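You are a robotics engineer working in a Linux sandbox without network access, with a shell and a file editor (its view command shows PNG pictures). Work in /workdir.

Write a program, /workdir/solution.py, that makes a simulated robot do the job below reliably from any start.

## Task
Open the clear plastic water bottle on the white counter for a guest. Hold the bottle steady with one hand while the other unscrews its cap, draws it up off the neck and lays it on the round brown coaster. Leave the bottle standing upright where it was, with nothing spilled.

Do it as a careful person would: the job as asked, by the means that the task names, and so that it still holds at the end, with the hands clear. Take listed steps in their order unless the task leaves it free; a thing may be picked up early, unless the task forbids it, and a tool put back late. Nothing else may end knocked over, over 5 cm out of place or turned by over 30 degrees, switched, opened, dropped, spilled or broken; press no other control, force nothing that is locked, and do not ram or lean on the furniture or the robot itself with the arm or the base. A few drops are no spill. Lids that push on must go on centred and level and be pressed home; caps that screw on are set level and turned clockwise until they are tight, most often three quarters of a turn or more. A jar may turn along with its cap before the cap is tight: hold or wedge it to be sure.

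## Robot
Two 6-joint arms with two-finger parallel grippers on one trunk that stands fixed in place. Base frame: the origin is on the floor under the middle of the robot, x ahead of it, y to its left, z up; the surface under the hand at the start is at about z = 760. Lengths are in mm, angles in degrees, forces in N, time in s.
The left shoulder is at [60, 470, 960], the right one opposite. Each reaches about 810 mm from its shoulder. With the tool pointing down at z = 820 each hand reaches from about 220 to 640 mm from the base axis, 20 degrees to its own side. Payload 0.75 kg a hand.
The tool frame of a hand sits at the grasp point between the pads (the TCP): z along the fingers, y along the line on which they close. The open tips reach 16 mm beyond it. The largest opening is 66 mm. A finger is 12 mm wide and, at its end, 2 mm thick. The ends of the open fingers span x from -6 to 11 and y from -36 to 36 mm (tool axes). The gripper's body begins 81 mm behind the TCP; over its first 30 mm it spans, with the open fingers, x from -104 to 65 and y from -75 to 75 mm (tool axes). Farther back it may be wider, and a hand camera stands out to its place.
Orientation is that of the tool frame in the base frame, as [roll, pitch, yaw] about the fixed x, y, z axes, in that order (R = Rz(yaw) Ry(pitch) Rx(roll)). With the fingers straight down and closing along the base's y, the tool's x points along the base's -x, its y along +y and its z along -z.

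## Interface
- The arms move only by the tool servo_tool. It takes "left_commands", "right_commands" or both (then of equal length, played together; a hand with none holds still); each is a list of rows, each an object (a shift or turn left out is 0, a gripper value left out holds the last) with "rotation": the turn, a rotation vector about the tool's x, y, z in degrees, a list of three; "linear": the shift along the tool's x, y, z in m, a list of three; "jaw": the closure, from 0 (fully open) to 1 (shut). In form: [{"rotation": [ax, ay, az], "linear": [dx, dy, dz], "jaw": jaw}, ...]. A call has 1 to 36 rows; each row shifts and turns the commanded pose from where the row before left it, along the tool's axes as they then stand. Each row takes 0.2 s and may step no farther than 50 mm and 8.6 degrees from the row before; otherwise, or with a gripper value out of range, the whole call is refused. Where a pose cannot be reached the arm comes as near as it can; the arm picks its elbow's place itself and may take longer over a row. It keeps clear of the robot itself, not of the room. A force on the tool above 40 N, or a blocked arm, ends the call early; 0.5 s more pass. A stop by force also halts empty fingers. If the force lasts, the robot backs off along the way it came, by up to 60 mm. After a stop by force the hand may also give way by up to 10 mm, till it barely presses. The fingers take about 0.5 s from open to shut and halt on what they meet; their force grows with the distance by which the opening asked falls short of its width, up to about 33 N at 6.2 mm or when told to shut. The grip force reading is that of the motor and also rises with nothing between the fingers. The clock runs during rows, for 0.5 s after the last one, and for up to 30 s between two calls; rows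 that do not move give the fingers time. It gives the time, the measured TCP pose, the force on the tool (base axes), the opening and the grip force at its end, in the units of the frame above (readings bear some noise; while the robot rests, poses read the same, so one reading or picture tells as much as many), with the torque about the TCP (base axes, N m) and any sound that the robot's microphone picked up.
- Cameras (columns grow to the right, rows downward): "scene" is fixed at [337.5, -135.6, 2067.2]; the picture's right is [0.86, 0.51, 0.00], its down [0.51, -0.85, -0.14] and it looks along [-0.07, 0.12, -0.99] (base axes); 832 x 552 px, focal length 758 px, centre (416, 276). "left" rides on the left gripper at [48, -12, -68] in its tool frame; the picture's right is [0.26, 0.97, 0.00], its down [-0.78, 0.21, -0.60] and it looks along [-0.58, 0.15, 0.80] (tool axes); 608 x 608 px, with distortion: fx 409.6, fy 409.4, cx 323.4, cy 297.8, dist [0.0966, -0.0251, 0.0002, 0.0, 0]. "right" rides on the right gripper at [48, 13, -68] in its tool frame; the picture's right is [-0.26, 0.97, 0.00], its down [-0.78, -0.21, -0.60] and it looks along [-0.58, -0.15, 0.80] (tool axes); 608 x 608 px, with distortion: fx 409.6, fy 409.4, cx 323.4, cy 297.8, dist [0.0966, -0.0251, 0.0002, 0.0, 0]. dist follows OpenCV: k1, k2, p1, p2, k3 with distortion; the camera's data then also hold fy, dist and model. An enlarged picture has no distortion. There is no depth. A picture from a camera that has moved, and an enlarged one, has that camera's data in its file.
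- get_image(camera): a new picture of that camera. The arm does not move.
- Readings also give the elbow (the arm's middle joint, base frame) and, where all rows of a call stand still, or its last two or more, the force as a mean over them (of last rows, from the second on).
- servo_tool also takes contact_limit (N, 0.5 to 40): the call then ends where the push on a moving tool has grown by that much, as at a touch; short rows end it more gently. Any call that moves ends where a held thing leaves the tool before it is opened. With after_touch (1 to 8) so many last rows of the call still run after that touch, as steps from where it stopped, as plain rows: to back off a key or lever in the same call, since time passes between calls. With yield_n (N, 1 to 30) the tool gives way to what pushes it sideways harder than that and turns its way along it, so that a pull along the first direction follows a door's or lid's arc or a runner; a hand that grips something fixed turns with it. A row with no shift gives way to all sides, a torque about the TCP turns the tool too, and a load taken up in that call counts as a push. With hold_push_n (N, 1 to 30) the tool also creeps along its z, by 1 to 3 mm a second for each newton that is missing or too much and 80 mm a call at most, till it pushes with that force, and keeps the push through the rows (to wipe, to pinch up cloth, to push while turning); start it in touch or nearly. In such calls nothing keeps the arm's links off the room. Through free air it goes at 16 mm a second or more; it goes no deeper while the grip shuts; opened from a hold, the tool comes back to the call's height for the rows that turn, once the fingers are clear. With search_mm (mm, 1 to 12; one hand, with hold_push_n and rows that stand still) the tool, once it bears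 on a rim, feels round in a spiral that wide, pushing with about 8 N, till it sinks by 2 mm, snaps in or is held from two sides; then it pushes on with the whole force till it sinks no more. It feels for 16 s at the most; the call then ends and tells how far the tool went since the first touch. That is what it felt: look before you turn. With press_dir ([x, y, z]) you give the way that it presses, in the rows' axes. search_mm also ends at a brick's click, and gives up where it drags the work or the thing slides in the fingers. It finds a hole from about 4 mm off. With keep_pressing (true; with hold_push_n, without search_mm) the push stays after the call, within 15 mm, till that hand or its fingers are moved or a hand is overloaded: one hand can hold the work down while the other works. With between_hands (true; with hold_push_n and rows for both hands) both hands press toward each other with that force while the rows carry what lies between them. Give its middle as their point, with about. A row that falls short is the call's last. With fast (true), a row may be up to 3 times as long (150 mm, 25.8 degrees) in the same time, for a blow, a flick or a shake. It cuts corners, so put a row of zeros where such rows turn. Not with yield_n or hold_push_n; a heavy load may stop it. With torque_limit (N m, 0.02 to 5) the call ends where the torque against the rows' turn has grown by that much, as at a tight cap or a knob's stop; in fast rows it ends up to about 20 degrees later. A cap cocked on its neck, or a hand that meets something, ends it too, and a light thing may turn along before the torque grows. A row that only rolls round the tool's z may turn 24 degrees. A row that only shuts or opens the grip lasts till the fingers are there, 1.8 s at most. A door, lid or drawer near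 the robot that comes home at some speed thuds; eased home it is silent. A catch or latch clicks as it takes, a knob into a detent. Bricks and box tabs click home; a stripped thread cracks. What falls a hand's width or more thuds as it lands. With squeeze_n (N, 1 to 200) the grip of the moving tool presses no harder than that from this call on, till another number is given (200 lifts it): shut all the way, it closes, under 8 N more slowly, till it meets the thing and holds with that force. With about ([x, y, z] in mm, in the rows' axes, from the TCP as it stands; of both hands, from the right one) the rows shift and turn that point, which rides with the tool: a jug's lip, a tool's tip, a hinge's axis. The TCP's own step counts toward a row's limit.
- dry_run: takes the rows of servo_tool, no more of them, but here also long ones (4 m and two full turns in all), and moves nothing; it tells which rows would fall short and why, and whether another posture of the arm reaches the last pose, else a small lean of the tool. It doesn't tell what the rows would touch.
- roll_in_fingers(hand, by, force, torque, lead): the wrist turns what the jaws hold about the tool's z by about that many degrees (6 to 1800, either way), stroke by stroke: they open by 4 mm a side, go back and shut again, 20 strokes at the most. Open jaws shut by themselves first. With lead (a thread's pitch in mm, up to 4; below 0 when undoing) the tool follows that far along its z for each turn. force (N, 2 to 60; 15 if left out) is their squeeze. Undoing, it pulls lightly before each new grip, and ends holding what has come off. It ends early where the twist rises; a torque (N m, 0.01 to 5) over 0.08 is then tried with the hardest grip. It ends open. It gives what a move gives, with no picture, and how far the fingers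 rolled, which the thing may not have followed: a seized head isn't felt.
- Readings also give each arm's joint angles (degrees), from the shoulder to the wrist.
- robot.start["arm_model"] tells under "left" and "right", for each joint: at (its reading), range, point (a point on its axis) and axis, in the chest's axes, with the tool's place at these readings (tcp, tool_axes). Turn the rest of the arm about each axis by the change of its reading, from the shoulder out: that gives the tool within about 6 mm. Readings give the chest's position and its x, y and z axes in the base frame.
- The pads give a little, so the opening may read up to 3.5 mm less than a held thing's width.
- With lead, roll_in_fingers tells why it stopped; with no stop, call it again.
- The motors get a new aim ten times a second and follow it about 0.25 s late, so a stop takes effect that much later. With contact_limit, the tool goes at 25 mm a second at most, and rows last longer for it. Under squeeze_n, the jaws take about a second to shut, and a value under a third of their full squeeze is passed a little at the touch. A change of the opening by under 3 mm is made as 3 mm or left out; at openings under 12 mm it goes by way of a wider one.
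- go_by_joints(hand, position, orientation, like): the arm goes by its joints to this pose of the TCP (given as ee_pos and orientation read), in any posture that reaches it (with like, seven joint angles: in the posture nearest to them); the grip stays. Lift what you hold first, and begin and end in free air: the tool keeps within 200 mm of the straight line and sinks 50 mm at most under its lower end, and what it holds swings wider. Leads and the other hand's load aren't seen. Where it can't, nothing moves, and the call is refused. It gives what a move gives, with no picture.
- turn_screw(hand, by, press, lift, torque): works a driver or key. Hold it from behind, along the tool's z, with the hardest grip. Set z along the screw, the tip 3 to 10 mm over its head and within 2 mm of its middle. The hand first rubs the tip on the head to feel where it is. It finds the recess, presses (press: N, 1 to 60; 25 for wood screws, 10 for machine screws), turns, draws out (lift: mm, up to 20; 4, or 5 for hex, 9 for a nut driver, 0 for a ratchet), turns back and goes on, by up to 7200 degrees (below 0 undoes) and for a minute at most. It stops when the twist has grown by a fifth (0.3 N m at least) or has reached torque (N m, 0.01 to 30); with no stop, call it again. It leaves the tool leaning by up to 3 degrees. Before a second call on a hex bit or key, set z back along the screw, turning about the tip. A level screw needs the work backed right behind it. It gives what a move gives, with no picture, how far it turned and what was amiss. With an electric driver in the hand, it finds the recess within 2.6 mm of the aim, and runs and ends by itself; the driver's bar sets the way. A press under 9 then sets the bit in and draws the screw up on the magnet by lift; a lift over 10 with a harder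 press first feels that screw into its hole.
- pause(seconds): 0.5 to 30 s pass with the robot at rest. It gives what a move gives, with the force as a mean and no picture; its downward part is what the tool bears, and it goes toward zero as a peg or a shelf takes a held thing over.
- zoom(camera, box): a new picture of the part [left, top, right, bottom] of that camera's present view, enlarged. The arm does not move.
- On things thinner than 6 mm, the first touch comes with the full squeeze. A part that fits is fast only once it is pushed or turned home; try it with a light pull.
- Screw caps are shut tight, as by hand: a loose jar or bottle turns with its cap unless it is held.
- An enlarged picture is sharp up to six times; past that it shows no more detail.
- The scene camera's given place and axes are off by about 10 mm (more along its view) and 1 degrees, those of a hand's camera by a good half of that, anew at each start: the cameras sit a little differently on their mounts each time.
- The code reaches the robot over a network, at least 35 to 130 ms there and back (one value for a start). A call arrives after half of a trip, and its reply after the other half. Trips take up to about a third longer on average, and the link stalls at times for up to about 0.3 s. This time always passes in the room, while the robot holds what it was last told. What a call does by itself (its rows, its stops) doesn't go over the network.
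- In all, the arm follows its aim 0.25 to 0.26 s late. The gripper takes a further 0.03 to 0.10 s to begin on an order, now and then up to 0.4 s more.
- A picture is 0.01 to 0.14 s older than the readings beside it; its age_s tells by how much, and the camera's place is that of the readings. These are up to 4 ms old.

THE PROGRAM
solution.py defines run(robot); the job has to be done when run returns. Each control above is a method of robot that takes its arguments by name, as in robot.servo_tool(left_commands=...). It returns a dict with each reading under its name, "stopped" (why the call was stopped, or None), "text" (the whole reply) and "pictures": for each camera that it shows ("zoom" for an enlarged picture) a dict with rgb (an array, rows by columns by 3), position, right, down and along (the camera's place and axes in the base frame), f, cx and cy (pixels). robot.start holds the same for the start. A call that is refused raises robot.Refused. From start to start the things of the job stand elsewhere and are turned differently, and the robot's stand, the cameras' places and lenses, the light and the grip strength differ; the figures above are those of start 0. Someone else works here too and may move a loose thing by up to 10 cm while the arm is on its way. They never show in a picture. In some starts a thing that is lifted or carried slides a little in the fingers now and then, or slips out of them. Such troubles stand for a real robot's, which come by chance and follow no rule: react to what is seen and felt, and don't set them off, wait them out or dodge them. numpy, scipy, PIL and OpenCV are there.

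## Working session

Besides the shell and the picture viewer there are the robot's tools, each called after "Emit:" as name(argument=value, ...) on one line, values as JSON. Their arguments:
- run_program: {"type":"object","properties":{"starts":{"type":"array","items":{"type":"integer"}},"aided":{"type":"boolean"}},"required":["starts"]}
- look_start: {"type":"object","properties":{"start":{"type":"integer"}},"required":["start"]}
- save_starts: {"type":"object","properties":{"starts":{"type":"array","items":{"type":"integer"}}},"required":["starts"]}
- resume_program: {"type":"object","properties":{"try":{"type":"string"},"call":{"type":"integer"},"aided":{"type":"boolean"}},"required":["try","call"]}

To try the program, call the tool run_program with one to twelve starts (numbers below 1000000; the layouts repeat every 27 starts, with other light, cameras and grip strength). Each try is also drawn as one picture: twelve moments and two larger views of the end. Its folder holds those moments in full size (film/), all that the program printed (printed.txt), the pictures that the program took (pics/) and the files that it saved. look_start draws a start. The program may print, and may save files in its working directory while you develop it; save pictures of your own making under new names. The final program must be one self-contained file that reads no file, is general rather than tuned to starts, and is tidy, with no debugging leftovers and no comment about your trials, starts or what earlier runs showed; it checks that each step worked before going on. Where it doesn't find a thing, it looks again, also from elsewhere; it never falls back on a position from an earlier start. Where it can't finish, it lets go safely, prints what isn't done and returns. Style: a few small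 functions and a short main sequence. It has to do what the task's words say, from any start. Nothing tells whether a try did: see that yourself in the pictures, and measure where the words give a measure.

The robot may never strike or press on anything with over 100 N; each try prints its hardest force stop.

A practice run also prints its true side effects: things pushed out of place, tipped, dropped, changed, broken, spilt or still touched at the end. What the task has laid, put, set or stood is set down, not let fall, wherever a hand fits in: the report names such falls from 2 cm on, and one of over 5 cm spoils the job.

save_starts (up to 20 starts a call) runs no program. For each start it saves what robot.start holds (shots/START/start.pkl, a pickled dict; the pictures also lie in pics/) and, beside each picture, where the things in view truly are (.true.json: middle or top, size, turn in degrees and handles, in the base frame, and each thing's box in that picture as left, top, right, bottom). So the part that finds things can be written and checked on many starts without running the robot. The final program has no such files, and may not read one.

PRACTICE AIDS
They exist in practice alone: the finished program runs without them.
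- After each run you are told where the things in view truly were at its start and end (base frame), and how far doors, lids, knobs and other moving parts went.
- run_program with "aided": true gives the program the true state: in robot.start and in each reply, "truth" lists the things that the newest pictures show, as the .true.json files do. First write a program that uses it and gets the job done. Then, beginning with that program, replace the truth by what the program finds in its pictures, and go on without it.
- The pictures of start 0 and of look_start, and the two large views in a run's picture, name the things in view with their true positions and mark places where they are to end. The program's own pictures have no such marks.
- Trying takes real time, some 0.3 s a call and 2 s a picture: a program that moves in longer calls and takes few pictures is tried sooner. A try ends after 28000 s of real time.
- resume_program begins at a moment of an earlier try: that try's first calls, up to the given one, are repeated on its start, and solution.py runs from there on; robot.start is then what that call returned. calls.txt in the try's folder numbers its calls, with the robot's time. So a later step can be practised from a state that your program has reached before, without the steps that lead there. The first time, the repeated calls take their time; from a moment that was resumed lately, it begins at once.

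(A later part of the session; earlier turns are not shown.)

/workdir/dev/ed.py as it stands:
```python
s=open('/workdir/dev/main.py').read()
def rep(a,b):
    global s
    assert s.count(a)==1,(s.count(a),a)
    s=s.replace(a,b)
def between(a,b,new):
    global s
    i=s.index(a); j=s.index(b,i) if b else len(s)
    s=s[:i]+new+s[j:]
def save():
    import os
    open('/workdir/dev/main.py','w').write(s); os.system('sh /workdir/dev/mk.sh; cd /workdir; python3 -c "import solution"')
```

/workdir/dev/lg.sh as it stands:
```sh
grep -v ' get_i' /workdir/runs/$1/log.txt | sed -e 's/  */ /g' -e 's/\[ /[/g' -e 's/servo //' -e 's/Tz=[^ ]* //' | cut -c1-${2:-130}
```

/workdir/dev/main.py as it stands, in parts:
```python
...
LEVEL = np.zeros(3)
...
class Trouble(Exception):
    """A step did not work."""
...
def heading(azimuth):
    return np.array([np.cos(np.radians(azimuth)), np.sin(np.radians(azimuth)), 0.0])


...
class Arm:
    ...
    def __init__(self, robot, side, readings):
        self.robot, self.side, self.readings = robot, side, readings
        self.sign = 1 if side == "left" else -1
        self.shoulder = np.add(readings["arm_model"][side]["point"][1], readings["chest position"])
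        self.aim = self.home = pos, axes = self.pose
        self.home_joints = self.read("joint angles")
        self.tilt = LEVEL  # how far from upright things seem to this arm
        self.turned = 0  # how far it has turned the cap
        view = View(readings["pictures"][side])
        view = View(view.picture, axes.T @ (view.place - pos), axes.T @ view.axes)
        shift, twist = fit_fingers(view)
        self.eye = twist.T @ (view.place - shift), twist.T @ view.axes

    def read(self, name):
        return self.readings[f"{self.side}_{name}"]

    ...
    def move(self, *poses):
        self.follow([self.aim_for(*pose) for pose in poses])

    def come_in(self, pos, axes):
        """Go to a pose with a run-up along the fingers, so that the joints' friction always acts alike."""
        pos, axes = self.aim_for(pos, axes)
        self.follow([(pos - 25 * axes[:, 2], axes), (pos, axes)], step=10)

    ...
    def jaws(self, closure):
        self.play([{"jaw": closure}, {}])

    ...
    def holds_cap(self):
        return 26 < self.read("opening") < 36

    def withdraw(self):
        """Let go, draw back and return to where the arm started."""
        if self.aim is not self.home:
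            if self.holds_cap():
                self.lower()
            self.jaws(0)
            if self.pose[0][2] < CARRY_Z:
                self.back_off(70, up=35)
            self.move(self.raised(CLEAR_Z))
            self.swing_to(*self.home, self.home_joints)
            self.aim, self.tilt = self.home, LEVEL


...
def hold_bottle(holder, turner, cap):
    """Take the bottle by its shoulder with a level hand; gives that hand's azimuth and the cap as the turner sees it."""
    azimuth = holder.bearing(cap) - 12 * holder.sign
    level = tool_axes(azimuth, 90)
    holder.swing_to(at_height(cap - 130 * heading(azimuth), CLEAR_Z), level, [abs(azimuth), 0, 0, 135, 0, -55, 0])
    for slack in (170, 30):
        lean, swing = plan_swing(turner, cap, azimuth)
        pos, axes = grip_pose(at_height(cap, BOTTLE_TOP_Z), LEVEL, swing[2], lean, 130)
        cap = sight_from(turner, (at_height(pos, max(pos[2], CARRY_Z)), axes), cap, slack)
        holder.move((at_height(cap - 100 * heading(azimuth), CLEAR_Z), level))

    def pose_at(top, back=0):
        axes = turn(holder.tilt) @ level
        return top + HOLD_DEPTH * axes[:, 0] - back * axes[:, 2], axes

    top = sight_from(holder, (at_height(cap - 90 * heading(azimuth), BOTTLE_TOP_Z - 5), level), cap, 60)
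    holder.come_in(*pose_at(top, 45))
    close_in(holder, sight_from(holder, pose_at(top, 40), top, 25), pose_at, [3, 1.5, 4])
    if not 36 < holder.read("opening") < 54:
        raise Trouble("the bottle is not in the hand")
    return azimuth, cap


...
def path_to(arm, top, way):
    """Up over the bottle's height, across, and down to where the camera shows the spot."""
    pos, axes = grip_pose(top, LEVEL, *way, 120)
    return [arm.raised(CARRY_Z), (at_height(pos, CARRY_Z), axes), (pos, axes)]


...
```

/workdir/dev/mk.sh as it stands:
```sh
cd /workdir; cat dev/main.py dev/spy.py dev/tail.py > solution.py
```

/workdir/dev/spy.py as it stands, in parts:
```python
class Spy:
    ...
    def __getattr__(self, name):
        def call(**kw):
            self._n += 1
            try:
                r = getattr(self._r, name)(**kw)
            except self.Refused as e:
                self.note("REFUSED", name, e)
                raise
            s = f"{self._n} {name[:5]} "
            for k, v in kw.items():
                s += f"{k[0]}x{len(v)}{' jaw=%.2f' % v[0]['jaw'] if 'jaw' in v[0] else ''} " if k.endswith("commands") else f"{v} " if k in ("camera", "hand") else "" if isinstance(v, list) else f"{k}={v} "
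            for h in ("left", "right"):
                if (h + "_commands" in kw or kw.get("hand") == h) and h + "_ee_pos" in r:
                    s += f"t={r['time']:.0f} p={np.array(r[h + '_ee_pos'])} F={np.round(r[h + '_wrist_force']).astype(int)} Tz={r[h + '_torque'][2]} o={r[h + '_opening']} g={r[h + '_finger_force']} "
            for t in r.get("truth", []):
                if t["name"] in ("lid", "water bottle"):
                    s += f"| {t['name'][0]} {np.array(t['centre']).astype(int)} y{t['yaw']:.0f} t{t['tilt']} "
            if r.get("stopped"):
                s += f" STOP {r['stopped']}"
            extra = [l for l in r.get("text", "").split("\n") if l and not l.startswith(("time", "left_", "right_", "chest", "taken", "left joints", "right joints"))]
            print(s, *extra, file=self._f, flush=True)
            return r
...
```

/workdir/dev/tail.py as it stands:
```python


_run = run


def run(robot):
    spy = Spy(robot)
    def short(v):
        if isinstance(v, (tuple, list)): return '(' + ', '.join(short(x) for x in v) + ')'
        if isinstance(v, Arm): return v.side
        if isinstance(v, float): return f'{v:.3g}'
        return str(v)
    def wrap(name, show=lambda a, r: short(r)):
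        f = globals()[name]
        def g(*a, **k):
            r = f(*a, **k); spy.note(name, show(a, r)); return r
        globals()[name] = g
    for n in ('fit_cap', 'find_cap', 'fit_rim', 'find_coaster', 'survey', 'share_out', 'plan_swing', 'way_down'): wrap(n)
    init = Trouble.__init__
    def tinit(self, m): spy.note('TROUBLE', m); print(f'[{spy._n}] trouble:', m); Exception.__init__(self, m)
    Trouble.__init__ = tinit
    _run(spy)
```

```bash
cd /workdir && cat > /tmp/p.py <<'EOF'
exec(open('/workdir/dev/ed.py').read())
rep('''        self.turned = 0  # how far it has turned the cap
''','''        self.turned = 0  # how far it has turned the cap
        self.steadies = False  # whether what it grips is the bottle
''')
rep('''        return 26 < self.read("opening") < 36
''','''        return not self.steadies and 26 < self.read("opening") < 36
''')
rep('''            self.aim, self.tilt = self.home, LEVEL
''','''            self.aim, self.tilt, self.steadies = self.home, LEVEL, False
''')
rep('''    holder.come_in(*pose_at(top, 45))
''','''    holder.steadies = True
    holder.come_in(*pose_at(top, 45))
''')
save()
EOF
python3 /tmp/p.py
python3 - <<'EOF'
s=open('/workdir/dev/spy.py').read()
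s=s.replace('''            for t in r.get("truth", []):''','''                elif h + "_ee_pos" in r and name == "servo_tool":
                    s += f"({h[0]} z{r[h + '_ee_pos'][2]} w{r[h + '_opening']}) "
            for t in r.get("truth", []):''')
s=s.replace('("time", "left_"','("head pan", "time", "left_"')
open('/workdir/dev/spy.py','w').write(s)
s=open('/workdir/dev/tail.py').read()
s=s.replace("    _run(spy)\n","    if 'inject' in globals(): inject(spy)\n    _run(spy)\n")
open('/workdir/dev/tail.py','w').write(s)
EOF
cat > dev/inject.py <<'EOF'


def inject(spy):
    T = {t["name"]: np.array(t["centre"]) for t in spy.start["truth"]}
    key = tuple(int(round(v)) for v in T["water bottle"][:2]) if "water bottle" in T else None
    mode, ang = MODES.get(key, ("", 0))
    d = heading(ang)
    print("mode", mode, ang)
    G = globals()
    def once(name, fn, times=1):
        f = G[name]; n = [0]
        def g(*a, **k):
            return fn(f, n, *a, **k)
        G[name] = g
    if mode in ("A", "D"):
        def sv(f, n, *a):
            cap, co = f(*a); n[0] += 1
            return (cap + (100 if mode == "A" else 50) * d, co + 100 * heading(ang + 130)) if n[0] == 1 else (cap, co)
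        once("survey", sv)
    if mode == "D":
        def sf(f, n, arm, pose, near, slack):
            n[0] += 1
            if n[0] <= 2:
                arm.move(pose); return near
            return f(arm, pose, near, slack)
        once("sight_from", sf)
    if mode == "B":
        def sd(f, n, arm, top, way):
            n[0] += 1
            return f(arm, top + (abs(ang) % 1 * 100) * d * (n[0] == 1), way)
        once("set_down", sd)
    if mode == "C":
        def hv(f, n, arm, top, way):
            n[0] += 1
            if n[0] == 1:
                path = path_to(arm, top, way)
                arm.move(*path[:2])
                if ang:
                    arm.move(path[2])
                arm.jaws(0)
                raise Trouble("injected drop")
            return f(arm, top, way)
        once("hover", hv)
    if mode == "L":
        def so(f, n, arms, cap, coaster):
            return arms[1], arms[0]
        once("share_out", so)
EOF
cat > dev/mki.sh <<'EOF'
cd /workdir; cat dev/main.py dev/spy.py dev/inject.py dev/modes.py dev/tail.py > solution.py
EOF
cat > dev/modes.py <<'EOF'
MODES = {(331, 37): ("A", 20), (401, 10): ("A", 140), (399, 11): ("A", 260),
         (391, 65): ("B", 0.5), (393, -6): ("B", 200.8),
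         (437, -42): ("C", 0), (466, -2): ("C", 0), (357, -34): ("C", 1), (438, -63): ("C", 0),
         (302, -38): ("D", 60), (406, -85): ("D", 200)}
EOF
sh dev/mki.sh; python3 -c "import solution"
```

```text
(no output)
```

Emit:
run_program(starts=[285,540,552,560,562,565,566,541,543,545,546,547], aided=true)

```text
start 285: the program ran to its end; ended at 116 s after 86 calls; force stops 0; side effects: none; picture: runs/019_start285/film.png
truly, at the start (base frame, mm): water bottle middle [452.0, -6.0, 866.0], turned -144.0 degrees; coaster middle [438.0, -180.0, 763.0], turned 40.0 degrees; lid middle [452.0, -6.0, 970.0], turned -144.0 degrees; used clear glass middle [600.0, 180.0, 819.0], turned 0.0 degrees
truly, at the end (base frame, mm): water bottle middle [445.0, -4.0, 866.0], turned -143.0 degrees; coaster middle [435.0, -176.0, 763.0], turned 40.0 degrees; lid middle [426.0, -174.0, 772.0], turned 65.0 degrees; used clear glass middle [600.0, 180.0, 819.0], turned 0.0 degrees
truly, parts that move: top right drawer unit drawer slides from 0 (shut) to 455 (open) mm: 0 at the start, 0 to 0 on the way, 0 at the end; second right drawer unit drawer slides from 0 (shut) to 455 (open) mm: 0 at the start, 0 to 0 on the way, 0 at the end
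mode  0
Done: the bottle is open and its cap lies on the coaster.

start 540: the program ran to its end; ended at 161 s after 109 calls; force stops 0; side effects: none; picture: runs/019_start540/film.png
truly, at the start (base frame, mm): water bottle middle [331.0, 37.0, 866.0], turned 2.0 degrees; coaster middle [374.0, -167.0, 763.0], turned 149.0 degrees; lid middle [331.0, 37.0, 970.0], turned 2.0 degrees; used clear glass middle [550.0, 230.0, 819.0], turned 0.0 degrees
truly, at the end (base frame, mm): water bottle middle [331.0, 31.0, 866.0], turned 2.0 degrees; coaster middle [375.0, -166.0, 763.0], turned 149.0 degrees; lid middle [382.0, -171.0, 772.0], turned -129.0 degrees; used clear glass middle [550.0, 230.0, 819.0], turned 0.0 degrees; amber glass middle [540.0, 370.0, 821.0], turned 20.0 degrees
truly, parts that move: second right drawer unit drawer slides from 0 (shut) to 455 (open) mm: 0 at the start, 0 to 0 on the way, 0 at the end
mode A 20
[9] trouble: the cap is not where it was seen before
Done: the bottle is open and its cap lies on the coaster.

start 552: the program ran to its end; ended at 145 s after 96 calls; force stops 0; side effects: none; picture: runs/019_start552/film.png
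truly, at the start (base frame, mm): water bottle middle [401.0, 10.0, 866.0], turned -38.0 degrees; coaster middle [353.0, -110.0, 763.0], turned 164.0 degrees; lid middle [401.0, 10.0, 970.0], turned -38.0 degrees; used clear glass middle [550.0, 180.0, 819.0], turned 0.0 degrees; amber glass middle [540.0, 320.0, 821.0], turned 20.0 degrees
truly, at the end (base frame, mm): water bottle middle [398.0, 7.0, 866.0], turned -31.0 degrees; coaster middle [352.0, -118.0, 763.0], turned 164.0 degrees; lid middle [351.0, -117.0, 772.0], turned -151.0 degrees; used clear glass middle [550.0, 180.0, 819.0], turned 0.0 degrees; amber glass middle [540.0, 320.0, 821.0], turned 20.0 degrees
truly, parts that move: top right drawer unit drawer slides from 0 (shut) to 455 (open) mm: 0 at the start, 0 to 0 on the way, 0 at the end; second right drawer unit drawer slides from 0 (shut) to 455 (open) mm: 0 at the start, 0 to 0 on the way, 0 at the end; third right drawer unit drawer slides from 0 (shut) to 455 (open) mm: 0 at the start, 0 to 0 on the way, 0 at the end
mode A 140
Done: the bottle is open and its cap lies on the coaster.

start 560: the program ran to its end; ended at 134 s after 95 calls; force stops 0; side effects: none; picture: runs/019_start560/film.png
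truly, at the start (base frame, mm): water bottle middle [399.0, 11.0, 866.0], turned -140.0 degrees; coaster middle [356.0, -231.0, 763.0], turned 65.0 degrees; lid middle [399.0, 11.0, 970.0], turned -140.0 degrees; used clear glass middle [600.0, 230.0, 819.0], turned 0.0 degrees
truly, at the end (base frame, mm): water bottle middle [400.0, 6.0, 866.0], turned -141.0 degrees; coaster middle [354.0, -233.0, 763.0], turned 65.0 degrees; lid middle [355.0, -224.0, 772.0], turned 100.0 degrees; used clear glass middle [600.0, 230.0, 819.0], turned 0.0 degrees
truly, parts that move: top right drawer unit drawer slides from 0 (shut) to 455 (open) mm: 0 at the start, 0 to 0 on the way, 0 at the end
mode A 260
Done: the bottle is open and its cap lies on the coaster.

start 562: the program ran to its end; ended at 184 s after 133 calls; force stops 0; side effects: none; picture: runs/019_start562/film.png
truly, at the start (base frame, mm): water bottle middle [391.0, 65.0, 866.0], turned -62.0 degrees; coaster middle [357.0, -87.0, 763.0], turned -51.0 degrees; lid middle [391.0, 65.0, 970.0], turned -62.0 degrees; used clear glass middle [550.0, 230.0, 819.0], turned 0.0 degrees; amber glass middle [540.0, 370.0, 821.0], turned 20.0 degrees
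truly, at the end (base frame, mm): water bottle middle [386.0, 65.0, 866.0], turned -60.0 degrees; coaster middle [344.0, -97.0, 763.0], turned -51.0 degrees; lid middle [337.0, -92.0, 772.0], turned -100.0 degrees; used clear glass middle [550.0, 230.0, 819.0], turned 0.0 degrees; amber glass middle [540.0, 370.0, 821.0], turned 20.0 degrees; top right drawer unit drawer middle [439.0, -50.0, 648.0], slid to 0.0 (shut 0.0, open 455.0)
truly, parts that move: top right drawer unit drawer slides from 0 (shut) to 455 (open) mm: 0 at the start, 0 to 0 on the way, 0 at the end; second right drawer unit drawer slides from 0 (shut) to 455 (open) mm: 0 at the start, 0 to 0 on the way, 0 at the end
mode B 0.5
Done: the bottle is open and its cap lies on the coaster.

start 565: the program ran to its end; ended at 167 s after 123 calls; force stops 0; side effects: none; picture: runs/019_start565/film.png
truly, at the start (base frame, mm): water bottle middle [393.0, -6.0, 866.0], turned 107.0 degrees; coaster middle [521.0, -174.0, 763.0], turned 110.0 degrees; lid middle [393.0, -6.0, 970.0], turned 107.0 degrees
truly, at the end (base frame, mm): water bottle middle [392.0, -10.0, 866.0], turned 105.0 degrees; coaster middle [551.0, -78.0, 763.0], turned 111.0 degrees; lid middle [545.0, -79.0, 772.0], turned -2.0 degrees
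truly, parts that move: top right drawer unit drawer slides from 0 (shut) to 455 (open) mm: 0 at the start, 0 to 0 on the way, 0 at the end
mode B 200.8
Done: the bottle is open and its cap lies on the coaster.

start 566: the program ran to its end; ended at 443 s after 441 calls; force stops 0; side effects: spare water/cap on the floor; spare water/cap was dropped, not set down; picture: runs/019_start566/film.png
truly, at the start (base frame, mm): water bottle middle [437.0, -42.0, 866.0], turned -118.0 degrees; coaster middle [342.0, -220.0, 763.0], turned -107.0 degrees; lid middle [437.0, -42.0, 970.0], turned -118.0 degrees; used clear glass middle [600.0, 180.0, 819.0], turned 0.0 degrees
truly, at the end (base frame, mm): water bottle middle [432.0, -45.0, 866.0], turned -118.0 degrees; coaster middle [348.0, -219.0, 763.0], turned -107.0 degrees; used clear glass middle [600.0, 180.0, 819.0], turned 0.0 degrees; top right drawer unit drawer middle [489.0, -100.0, 648.0], slid to 0.0 (shut 0.0, open 455.0)
truly, parts that move: top right drawer unit drawer slides from 0 (shut) to 455 (open) mm: 0 at the start, 0 to 0 on the way, 0 at the end; second right drawer unit drawer slides from 0 (shut) to 455 (open) mm: 0 at the start, 0 to 0 on the way, 0 at the end
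mode C 0
[74] trouble: injected drop
[119] trouble: the cap is not where it was seen before
[164] trouble: the cap is not where it was seen before
[209] trouble: the cap is not where it was seen before
[254] trouble: the cap is not where it was seen before
[299] trouble: the cap is not where it was seen before
[344] trouble: the cap is not where it was seen before
[389] trouble: the cap is not where it was seen before
[434] trouble: the cap is not where it was seen before
Not done: the cap is not on the coaster, as the cap is not where it was seen before.

start 541: the program ran to its end; ended at 366 s after 377 calls; force stops 0; side effects: spare water/cap on the floor; spare water/cap was dropped, not set down; picture: runs/019_start541/film.png
truly, at the start (base frame, mm): water bottle middle [466.0, -2.0, 866.0], turned -23.0 degrees; coaster middle [345.0, -54.0, 763.0], turned -79.0 degrees; lid middle [466.0, -2.0, 970.0], turned -23.0 degrees; used clear glass middle [600.0, 230.0, 819.0], turned 0.0 degrees; amber glass middle [590.0, 370.0, 821.0], turned 20.0 degrees
truly, at the end (base frame, mm): water bottle middle [464.0, -6.0, 866.0], turned -21.0 degrees; coaster middle [345.0, -54.0, 763.0], turned -79.0 degrees; used clear glass middle [600.0, 230.0, 819.0], turned 0.0 degrees; amber glass middle [590.0, 370.0, 821.0], turned 20.0 degrees
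truly, parts that move: top right drawer unit drawer slides from 0 (shut) to 455 (open) mm: 0 at the start, 0 to 0 on the way, 0 at the end; second right drawer unit drawer slides from 0 (shut) to 455 (open) mm: 0 at the start, 0 to 0 on the way, 0 at the end
mode C 0
[80] trouble: injected drop
[118] trouble: no camera shows the cap
[154] trouble: no camera shows the cap
[190] trouble: no camera shows the cap
[225] trouble: no camera shows the cap
[262] trouble: no camera shows the cap
[299] trouble: no camera shows the cap
[335] trouble: no camera shows the cap
[371] trouble: no camera shows the cap
Not done: the cap is not on the coaster, as no camera shows the cap.

start 543: the program ran to its end; ended at 160 s after 113 calls; force stops 0; side effects: none; picture: runs/019_start543/film.png
truly, at the start (base frame, mm): water bottle middle [357.0, -34.0, 866.0], turned 4.0 degrees; coaster middle [440.0, -337.0, 763.0], turned -144.0 degrees; lid middle [357.0, -34.0, 970.0], turned 4.0 degrees; used clear glass middle [600.0, 130.0, 819.0], turned 0.0 degrees; amber glass middle [590.0, 270.0, 821.0], turned 20.0 degrees
truly, at the end (base frame, mm): water bottle middle [355.0, -39.0, 866.0], turned 4.0 degrees; coaster middle [489.0, -286.0, 763.0], turned -146.0 degrees; used clear glass middle [600.0, 130.0, 819.0], turned 0.0 degrees; amber glass middle [590.0, 270.0, 821.0], turned 20.0 degrees; lid middle [490.0, -291.0, 772.0], turned -153.0 degrees
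truly, parts that move: top right drawer unit drawer slides from 0 (shut) to 455 (open) mm: 0 at the start, 0 to 0 on the way, 0 at the end
mode C 1
[69] trouble: injected drop
Done: the bottle is open and its cap lies on the coaster.

start 545: the program ran to its end; ended at 154 s after 120 calls; force stops 0; side effects: none; picture: runs/019_start545/film.png
truly, at the start (base frame, mm): water bottle middle [438.0, -63.0, 866.0], turned 150.0 degrees; coaster middle [388.0, -186.0, 763.0], turned -63.0 degrees; lid middle [438.0, -63.0, 970.0], turned 150.0 degrees; used clear glass middle [600.0, 130.0, 819.0], turned 0.0 degrees
truly, at the end (base frame, mm): water bottle middle [437.0, -68.0, 866.0], turned 150.0 degrees; coaster middle [375.0, -252.0, 763.0], turned -65.0 degrees; lid middle [365.0, -252.0, 772.0], turned -95.0 degrees; used clear glass middle [600.0, 130.0, 819.0], turned 0.0 degrees
truly, parts that move: top right drawer unit drawer slides from 0 (shut) to 455 (open) mm: 0 at the start, 0 to 0 on the way, 0 at the end; second right drawer unit drawer slides from 0 (shut) to 455 (open) mm: 0 at the start, 0 to 0 on the way, 0 at the end; third right drawer unit drawer slides from 0 (shut) to 455 (open) mm: 0 at the start, 0 to 0 on the way, 0 at the end
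mode C 0
[76] trouble: injected drop
Done: the bottle is open and its cap lies on the coaster.

start 546: the program ran to its end; ended at 158 s after 117 calls; force stops 0; side effects: none; picture: runs/019_start546/film.png
truly, at the start (base frame, mm): water bottle middle [302.0, -38.0, 866.0], turned -34.0 degrees; coaster middle [434.0, -160.0, 763.0], turned 51.0 degrees; lid middle [302.0, -38.0, 970.0], turned -35.0 degrees; used clear glass middle [600.0, 180.0, 819.0], turned 0.0 degrees
truly, at the end (base frame, mm): water bottle middle [300.0, -43.0, 866.0], turned -34.0 degrees; coaster middle [432.0, -156.0, 763.0], turned 51.0 degrees; lid middle [430.0, -157.0, 772.0], turned -163.0 degrees; used clear glass middle [600.0, 180.0, 819.0], turned 0.0 degrees
truly, parts that move: top right drawer unit drawer slides from 0 (shut) to 455 (open) mm: 0 at the start, 0 to 0 on the way, 0 at the end
mode D 60
[13] trouble: the cap is not where it was seen before
Done: the bottle is open and its cap lies on the coaster.

start 547: the program ran to its end; ended at 159 s after 114 calls; force stops 0; side effects: none; picture: runs/019_start547/film.png
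truly, at the start (base frame, mm): water bottle middle [406.0, -85.0, 866.0], turned 174.0 degrees; coaster middle [486.0, -207.0, 763.0], turned -180.0 degrees; lid middle [406.0, -85.0, 970.0], turned 174.0 degrees; used clear glass middle [600.0, 180.0, 819.0], turned 0.0 degrees
truly, at the end (base frame, mm): water bottle middle [405.0, -88.0, 866.0], turned 178.0 degrees; coaster middle [484.0, -210.0, 763.0], turned -180.0 degrees; lid middle [480.0, -214.0, 772.0], turned 64.0 degrees; used clear glass middle [600.0, 180.0, 819.0], turned 0.0 degrees
mode D 200
[21] trouble: the cap is not where it was seen before
Done: the bottle is open and its cap lies on the coaster.
```

```bash
cd /workdir && for s in 565 543 545; do echo == $s; sh dev/lg.sh 019_start$s 150 | grep -E 'survey|find_coaster|TROUBLE|way_down|go_by'; done; echo; sh dev/lg.sh 019_start285 170 | grep -E '^[0-9]+ rx' | sed -E 's/p=.*F=/F=/; s/\| l.*//' | sed -n '4,60p'
```

```text
== 565
 # find_coaster [519. -180.8 766. ]
 # survey ([393. -12.4 976. ], [519. -180.8 766. ])
3 go_by left t=4 p=[346.5 104.3 1077.2] F=[10 -11 -2] o=66.1 g=0.1 | w [393 -6 866] y107 t0 | l [393 -6 970] y107 t0 
 # way_down (2.21, 30)
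 # find_coaster [521.7 -167.4 766. ]
86 go_by right t=121 p=[268.5 -115. 1074.5] F=[-8 -15 -9] o=66.1 g=0.1 | w [391 -9 867] y105 t1 | l [448 -197 766] y-23 t0 
90 go_by left t=129 p=[273.4 100.4 1071.9] F=[-8 16 -10] o=65.8 g=0.1 | w [392 -10 866] y105 t0 | l [448 -197 766] y-23 t0 
 # find_coaster [518.9 -180.8 766. ]
 # survey ([447.8 -203.2 776. ], [518.9 -180.8 766. ])
 # way_down (4.52, 30)
 # way_down (2.21, 30)
 # find_coaster [549. -73. 770.2]
 # way_down (24.1, 30)
 # find_coaster [549.4 -73.2 767.1]
121 go_by right t=167 p=[272.4 -108.4 1063.4] F=[10 17 5] o=66.1 g=0.2 | w [392 -10 866] y105 t0 | l [545 -79 772] y-2 t0 
 # find_coaster [548.6 -85.2 766. ]
 # survey ([543.2 -85.9 776. ], [548.6 -85.2 766. ])
== 543
 # find_coaster [447.1 -317.3 766. ]
 # survey ([361.8 -16. 976. ], [447.1 -317.3 766. ])
3 go_by left t=4 p=[320.5 102.8 1077.3] F=[9 -12 -3] o=66.0 g=0.1 | w [357 -34 866] y4 t0 | l [357 -34 970] y4 t0 
 # way_down (-8.47, 30)
 # TROUBLE injected drop
73 go_by right t=110 p=[260.2 -132.4 1117.7] F=[-9 -16 -12] o=66.0 g=0.1 | w [355 -38 866] y4 t0 | l [343 -291 766] y-144 t0 
77 go_by left t=119 p=[282.9 69.7 1072.7] F=[-10 18 -10] o=65.6 g=0.1 | w [355 -39 866] y4 t0 | l [343 -291 766] y-144 t0 
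 # find_coaster [447. -317.3 766. ]
 # survey ([350.9 -272.9 776. ], [447. -317.3 766. ])
 # way_down (4.12, 30)
 # way_down (-8.47, 30)
 # find_coaster [497.9 -268.2 769.5]
 # way_down (-5.26, 30)
 # find_coaster [498.3 -273.5 772.1]
111 go_by right t=160 p=[261. -132.3 1117.2] F=[-8 -16 -13] o=65.6 g=0.0 | w [355 -39 866] y4 t0 | l [490 -291 772] y-153 t0 
 # find_coaster [495.9 -266.3 766. ]
 # survey ([497.7 -270.8 776. ], [495.9 -266.3 766. ])
== 545
 # find_coaster [395.1 -191.8 766. ]
 # survey ([448.6 -66.9 976. ], [395.1 -191.8 766. ])
3 go_by left t=4 p=[399.4 48.3 1069.5] F=[12 -13 -3] o=66.1 g=0.1 | w [438 -63 866] y150 t0 | l [438 -63 970] y150 t0 
 # way_down (9.71, 30)
 # TROUBLE injected drop
79 go_by right t=106 p=[387.5 -284.3 1074.5] F=[-15 -8 -10] o=66.1 g=0.0 | w [437 -66 867] y150 t1 | l [300 -290 766] y-38 t180 
83 go_by left t=114 p=[285. 60.1 1071.5] F=[-10 21 -14] o=66.1 g=0.0 | w [437 -68 866] y150 t0 | l [300 -290 766] y-38 t180 
 # find_coaster [395.1 -191.8 766. ]
 # survey ([304.8 -298.3 776. ], [395.1 -191.8 766. ])
 # way_down (65.1, 30)
 # way_down (9.71, 30)
 # find_coaster [367.3 -245.5 763. ]
 # way_down (6.16, 30)
 # find_coaster [367.9 -246.2 764.2]
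118 go_by right t=153 p=[387.7 -284.5 1074.4] F=[-14 -8 -10] o=66.1 g=0.0 | w [437 -68 866] y150 t0 | l [365 -252 772] y-95 t180 
 # find_coaster [381.2 -258.6 766. ]
 # survey ([374.4 -263.8 776. ], [381.2 -258.6 766. ])

21 rx2 (l z938.7 w43.0) t=20 F=[0 2 5] o=66.0 g=0.1 | w [452 -6 867] y-144 t0 
23 rx3 (l z938.7 w43.0) t=21 F=[14 19 2] o=66.0 g=0.1 | w [452 -7 867] y-143 t0 
25 rx3 (l z938.7 w43.0) t=23 F=[14 17 1] o=66.0 g=0.0 | w [452 -7 867] y-143 t0 
27 rx3 (l z938.9 w43.0) t=24 F=[-8 -7 -6] o=66.0 g=0.1 | w [452 -7 867] y-143 t0 
29 rx3 (l z938.9 w43.0) t=25 F=[-16 -12 -4] o=66.0 g=0.1 | w [452 -7 867] y-143 t0 
31 rx12 (l z938.9 w43.0) t=28 F=[-10 -17 -4] o=66.0 g=0.1 | w [452 -7 867] y-143 t0 
32 rx4 (l z939.0 w42.8) t=30 F=[-12 -15 -2] o=66.0 g=0.1 | w [452 -7 867] y-143 t0 
34 rx6 (l z939.0 w42.8) t=32 F=[-12 -15 -2] o=66.0 g=0.1 | w [452 -7 867] y-143 t0 
36 rx2 jaw=1.00 (l z939.0 w42.8) t=33 F=[-14 -19 0] o=30.6 g=33.1 | w [453 -7 867] y-143 t0 
37 rx20 (l z939.6 w42.3) t=38 F=[-22 -15 -5] o=30.6 g=32.6 | w [452 -6 867] y-142 t1 
38 rx2 jaw=0.00 (l z939.5 w42.3) t=39 F=[-17 -13 -6] o=66.0 g=0.1 | w [452 -6 867] y-142 t1 
39 rx3 (l z939.5 w42.3) t=40 F=[11 11 -3] o=66.0 g=0.1 | w [452 -6 867] y-142 t1 
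40 rx12 (l z939.5 w42.3) t=43 F=[-10 -18 -6] o=66.0 g=0.0 | w [452 -6 867] y-142 t1 
41 rx6 (l z939.5 w42.3) t=45 F=[-12 -16 -2] o=66.0 g=0.0 | w [452 -6 867] y-142 t1 
43 rx6 (l z939.5 w42.3) t=47 F=[-12 -16 -2] o=66.0 g=0.0 | w [452 -6 867] y-142 t1 
45 rx2 jaw=1.00 (l z939.5 w42.3) t=48 F=[-8 -12 0] o=30.6 g=33.0 | w [452 -6 867] y-142 t1 
46 rx20 (l z940.1 w42.1) t=53 F=[-22 -17 -8] o=30.6 g=33.2 | w [451 -6 867] y-142 t2 
47 rx2 jaw=0.00 (l z940.3 w42.1) t=54 F=[-18 -13 -5] o=65.5 g=0.1 | w [450 -7 867] y-142 t2 
48 rx3 (l z940.3 w42.1) t=55 F=[20 17 1] o=65.5 g=0.0 | w [450 -7 867] y-142 t2 
49 rx12 (l z940.3 w42.1) t=58 F=[-10 -17 -6] o=65.5 g=0.1 | w [450 -7 867] y-142 t2 
50 rx6 (l z940.3 w42.1) t=60 F=[-11 -17 -2] o=65.5 g=0.0 | w [450 -7 867] y-142 t2 
52 rx6 (l z940.3 w42.1) t=62 F=[-12 -16 -2] o=65.5 g=0.1 | w [450 -7 867] y-142 t2 
54 rx2 jaw=1.00 (l z940.4 w42.1) t=63 F=[-11 -15 0] o=30.4 g=33.1 | w [450 -7 867] y-142 t2 
55 rx20 (l z940.7 w42.1) t=68 F=[-22 -16 -7] o=30.4 g=32.5 | w [450 -6 868] y-142 t3 
56 rx2 jaw=0.00 (l z940.6 w42.1) t=69 F=[-7 -3 -2] o=66.0 g=0.0 | w [450 -6 868] y-142 t3 
57 rx3 (l z940.6 w42.1) t=70 F=[4 5 -6] o=66.0 g=0.0 | w [450 -6 868] y-142 t3 
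58 rx12 (l z940.6 w42.1) t=73 F=[-10 -17 -6] o=66.0 g=0.1 | w [450 -6 868] y-142 t3 
59 rx7 (l z940.6 w42.1) t=75 F=[-12 -15 -2] o=66.0 g=0.1 | w [450 -6 868] y-142 t3 
61 rx6 (l z940.6 w42.1) t=77 F=[-12 -16 -3] o=66.0 g=0.0 | w [450 -7 868] y-142 t3 
63 rx2 jaw=1.00 (l z940.6 w42.1) t=78 F=[-6 -10 0] o=30.4 g=33.2 | w [450 -6 868] y-142 t3 
64 rx20 (l z941.3 w41.4) t=83 F=[-19 -14 -5] o=30.4 g=33.0 | w [449 -7 868] y-143 t3 
65 rx15 hold_push_n=2 (l z941.3 w41.4) t=86 F=[-19 -15 -8] o=30.4 g=33.1 | w [449 -7 867] y-143 t3 
67 rx15 (l z941.3 w41.4) t=90 F=[8 10 0] o=30.4 g=33.3 | w [449 -7 867] y-143 t3 
68 rx7 (l z941.3 w41.4) t=92 F=[1 1 7] o=30.4 g=32.9 | w [449 -7 867] y-143 t3 
71 rx5 (l z941.3 w41.4) t=94 F=[-8 -7 5] o=30.4 g=33.5 | w [449 -7 867] y-143 t3 
72 rx12 hold_push_n=2 (l z941.3 w41.4) t=96 F=[-8 -6 7] o=30.4 g=33.3 | w [449 -7 867] y-143 t3 
73 rx5 hold_push_n=2 (l z941.3 w41.4) t=98 F=[-7 -7 11] o=30.4 g=33.0 | w [449 -7 867] y-143 t3 
74 rx2 jaw=0.35 (l z941.3 w41.4) t=99 F=[-5 -6 9] o=43.0 g=0.1 | w [449 -7 867] y-143 t3 
75 rx5 (l z941.3 w41.4) t=101 F=[1 -1 -11] o=43.2 g=0.1 | w [449 -7 867] y-143 t3 
76 rx2 jaw=0.00 (l z941.3 w41.4) t=102 F=[0 0 -8] o=66.0 g=0.1 | w [449 -7 867] y-143 t3 
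77 rx8 (l z941.3 w41.4) t=104 F=[10 10 -5] o=66.0 g=0.1 | w [449 -7 867] y-143 t3 
78 rx8 (l z941.3 w41.4) t=106 F=[3 2 -8] o=66.0 g=0.0 | w [449 -7 867] y-143 t3 
```

View /workdir/runs/019_start565/film.png

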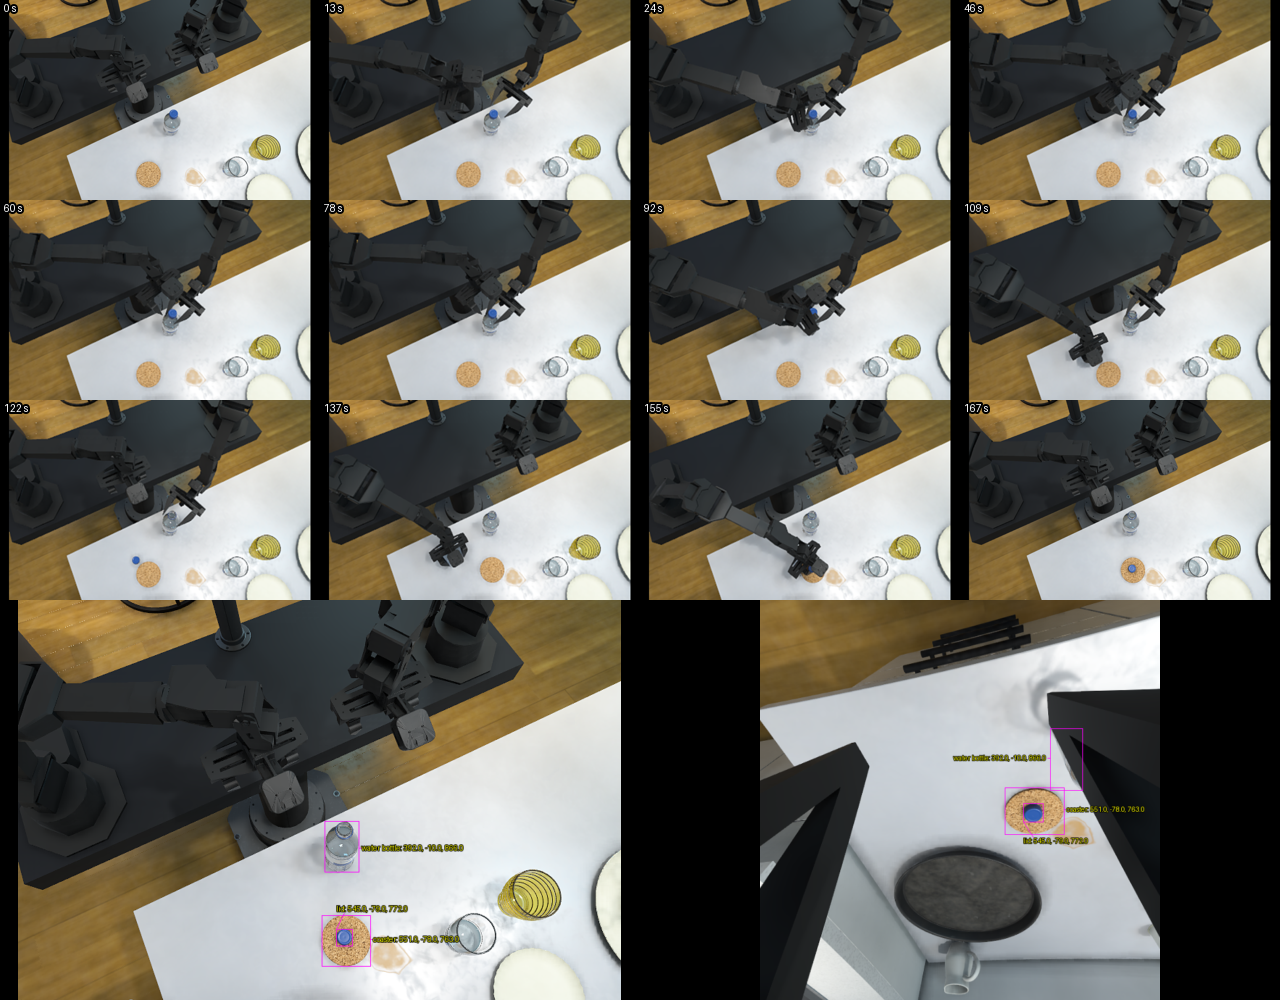

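```bash
cd /workdir && cat > dev/hov.py <<'EOF'
import sys,glob,re,cv2,numpy as np
T=[]
for run in sorted(sum([glob.glob(f'/workdir/runs/{p}') for p in sys.argv[1:]],[])):
    L=open(run+'/log.txt').read().split('\n')
    pics=sorted(glob.glob(run+'/pics/*_right.png')+glob.glob(run+'/pics/*_left.png'))
    # count hand pictures up to the first look after way_down
    n=0;wd=False;hit=None
    for l in L:
        if '# way_down' in l: wd=True
        if re.match(r'\d+ get_i (left|right)',l):
            n+=1
            if wd: hit=n;break
    pics=[p for p in pics if '/000_' not in p]
    if hit is None: continue
    im=cv2.imread(pics[hit-1])[170:400,190:460].copy()
    cv2.putText(im,run.split('/')[-1],(3,14),0,0.5,(0,255,255),1)
    T.append(cv2.resize(im,(243,207)))
C=8 if len(T)>24 else 6
while len(T)%C: T.append(np.zeros_like(T[0]))
cv2.imwrite('/tmp/a.png',np.vstack([np.hstack(T[i:i+C]) for i in range(0,len(T),C)]))
EOF
python3 dev/hov.py '015_start4' '017*' '018*' '019_start5[456][0257]'
```

```text
(no output)
```

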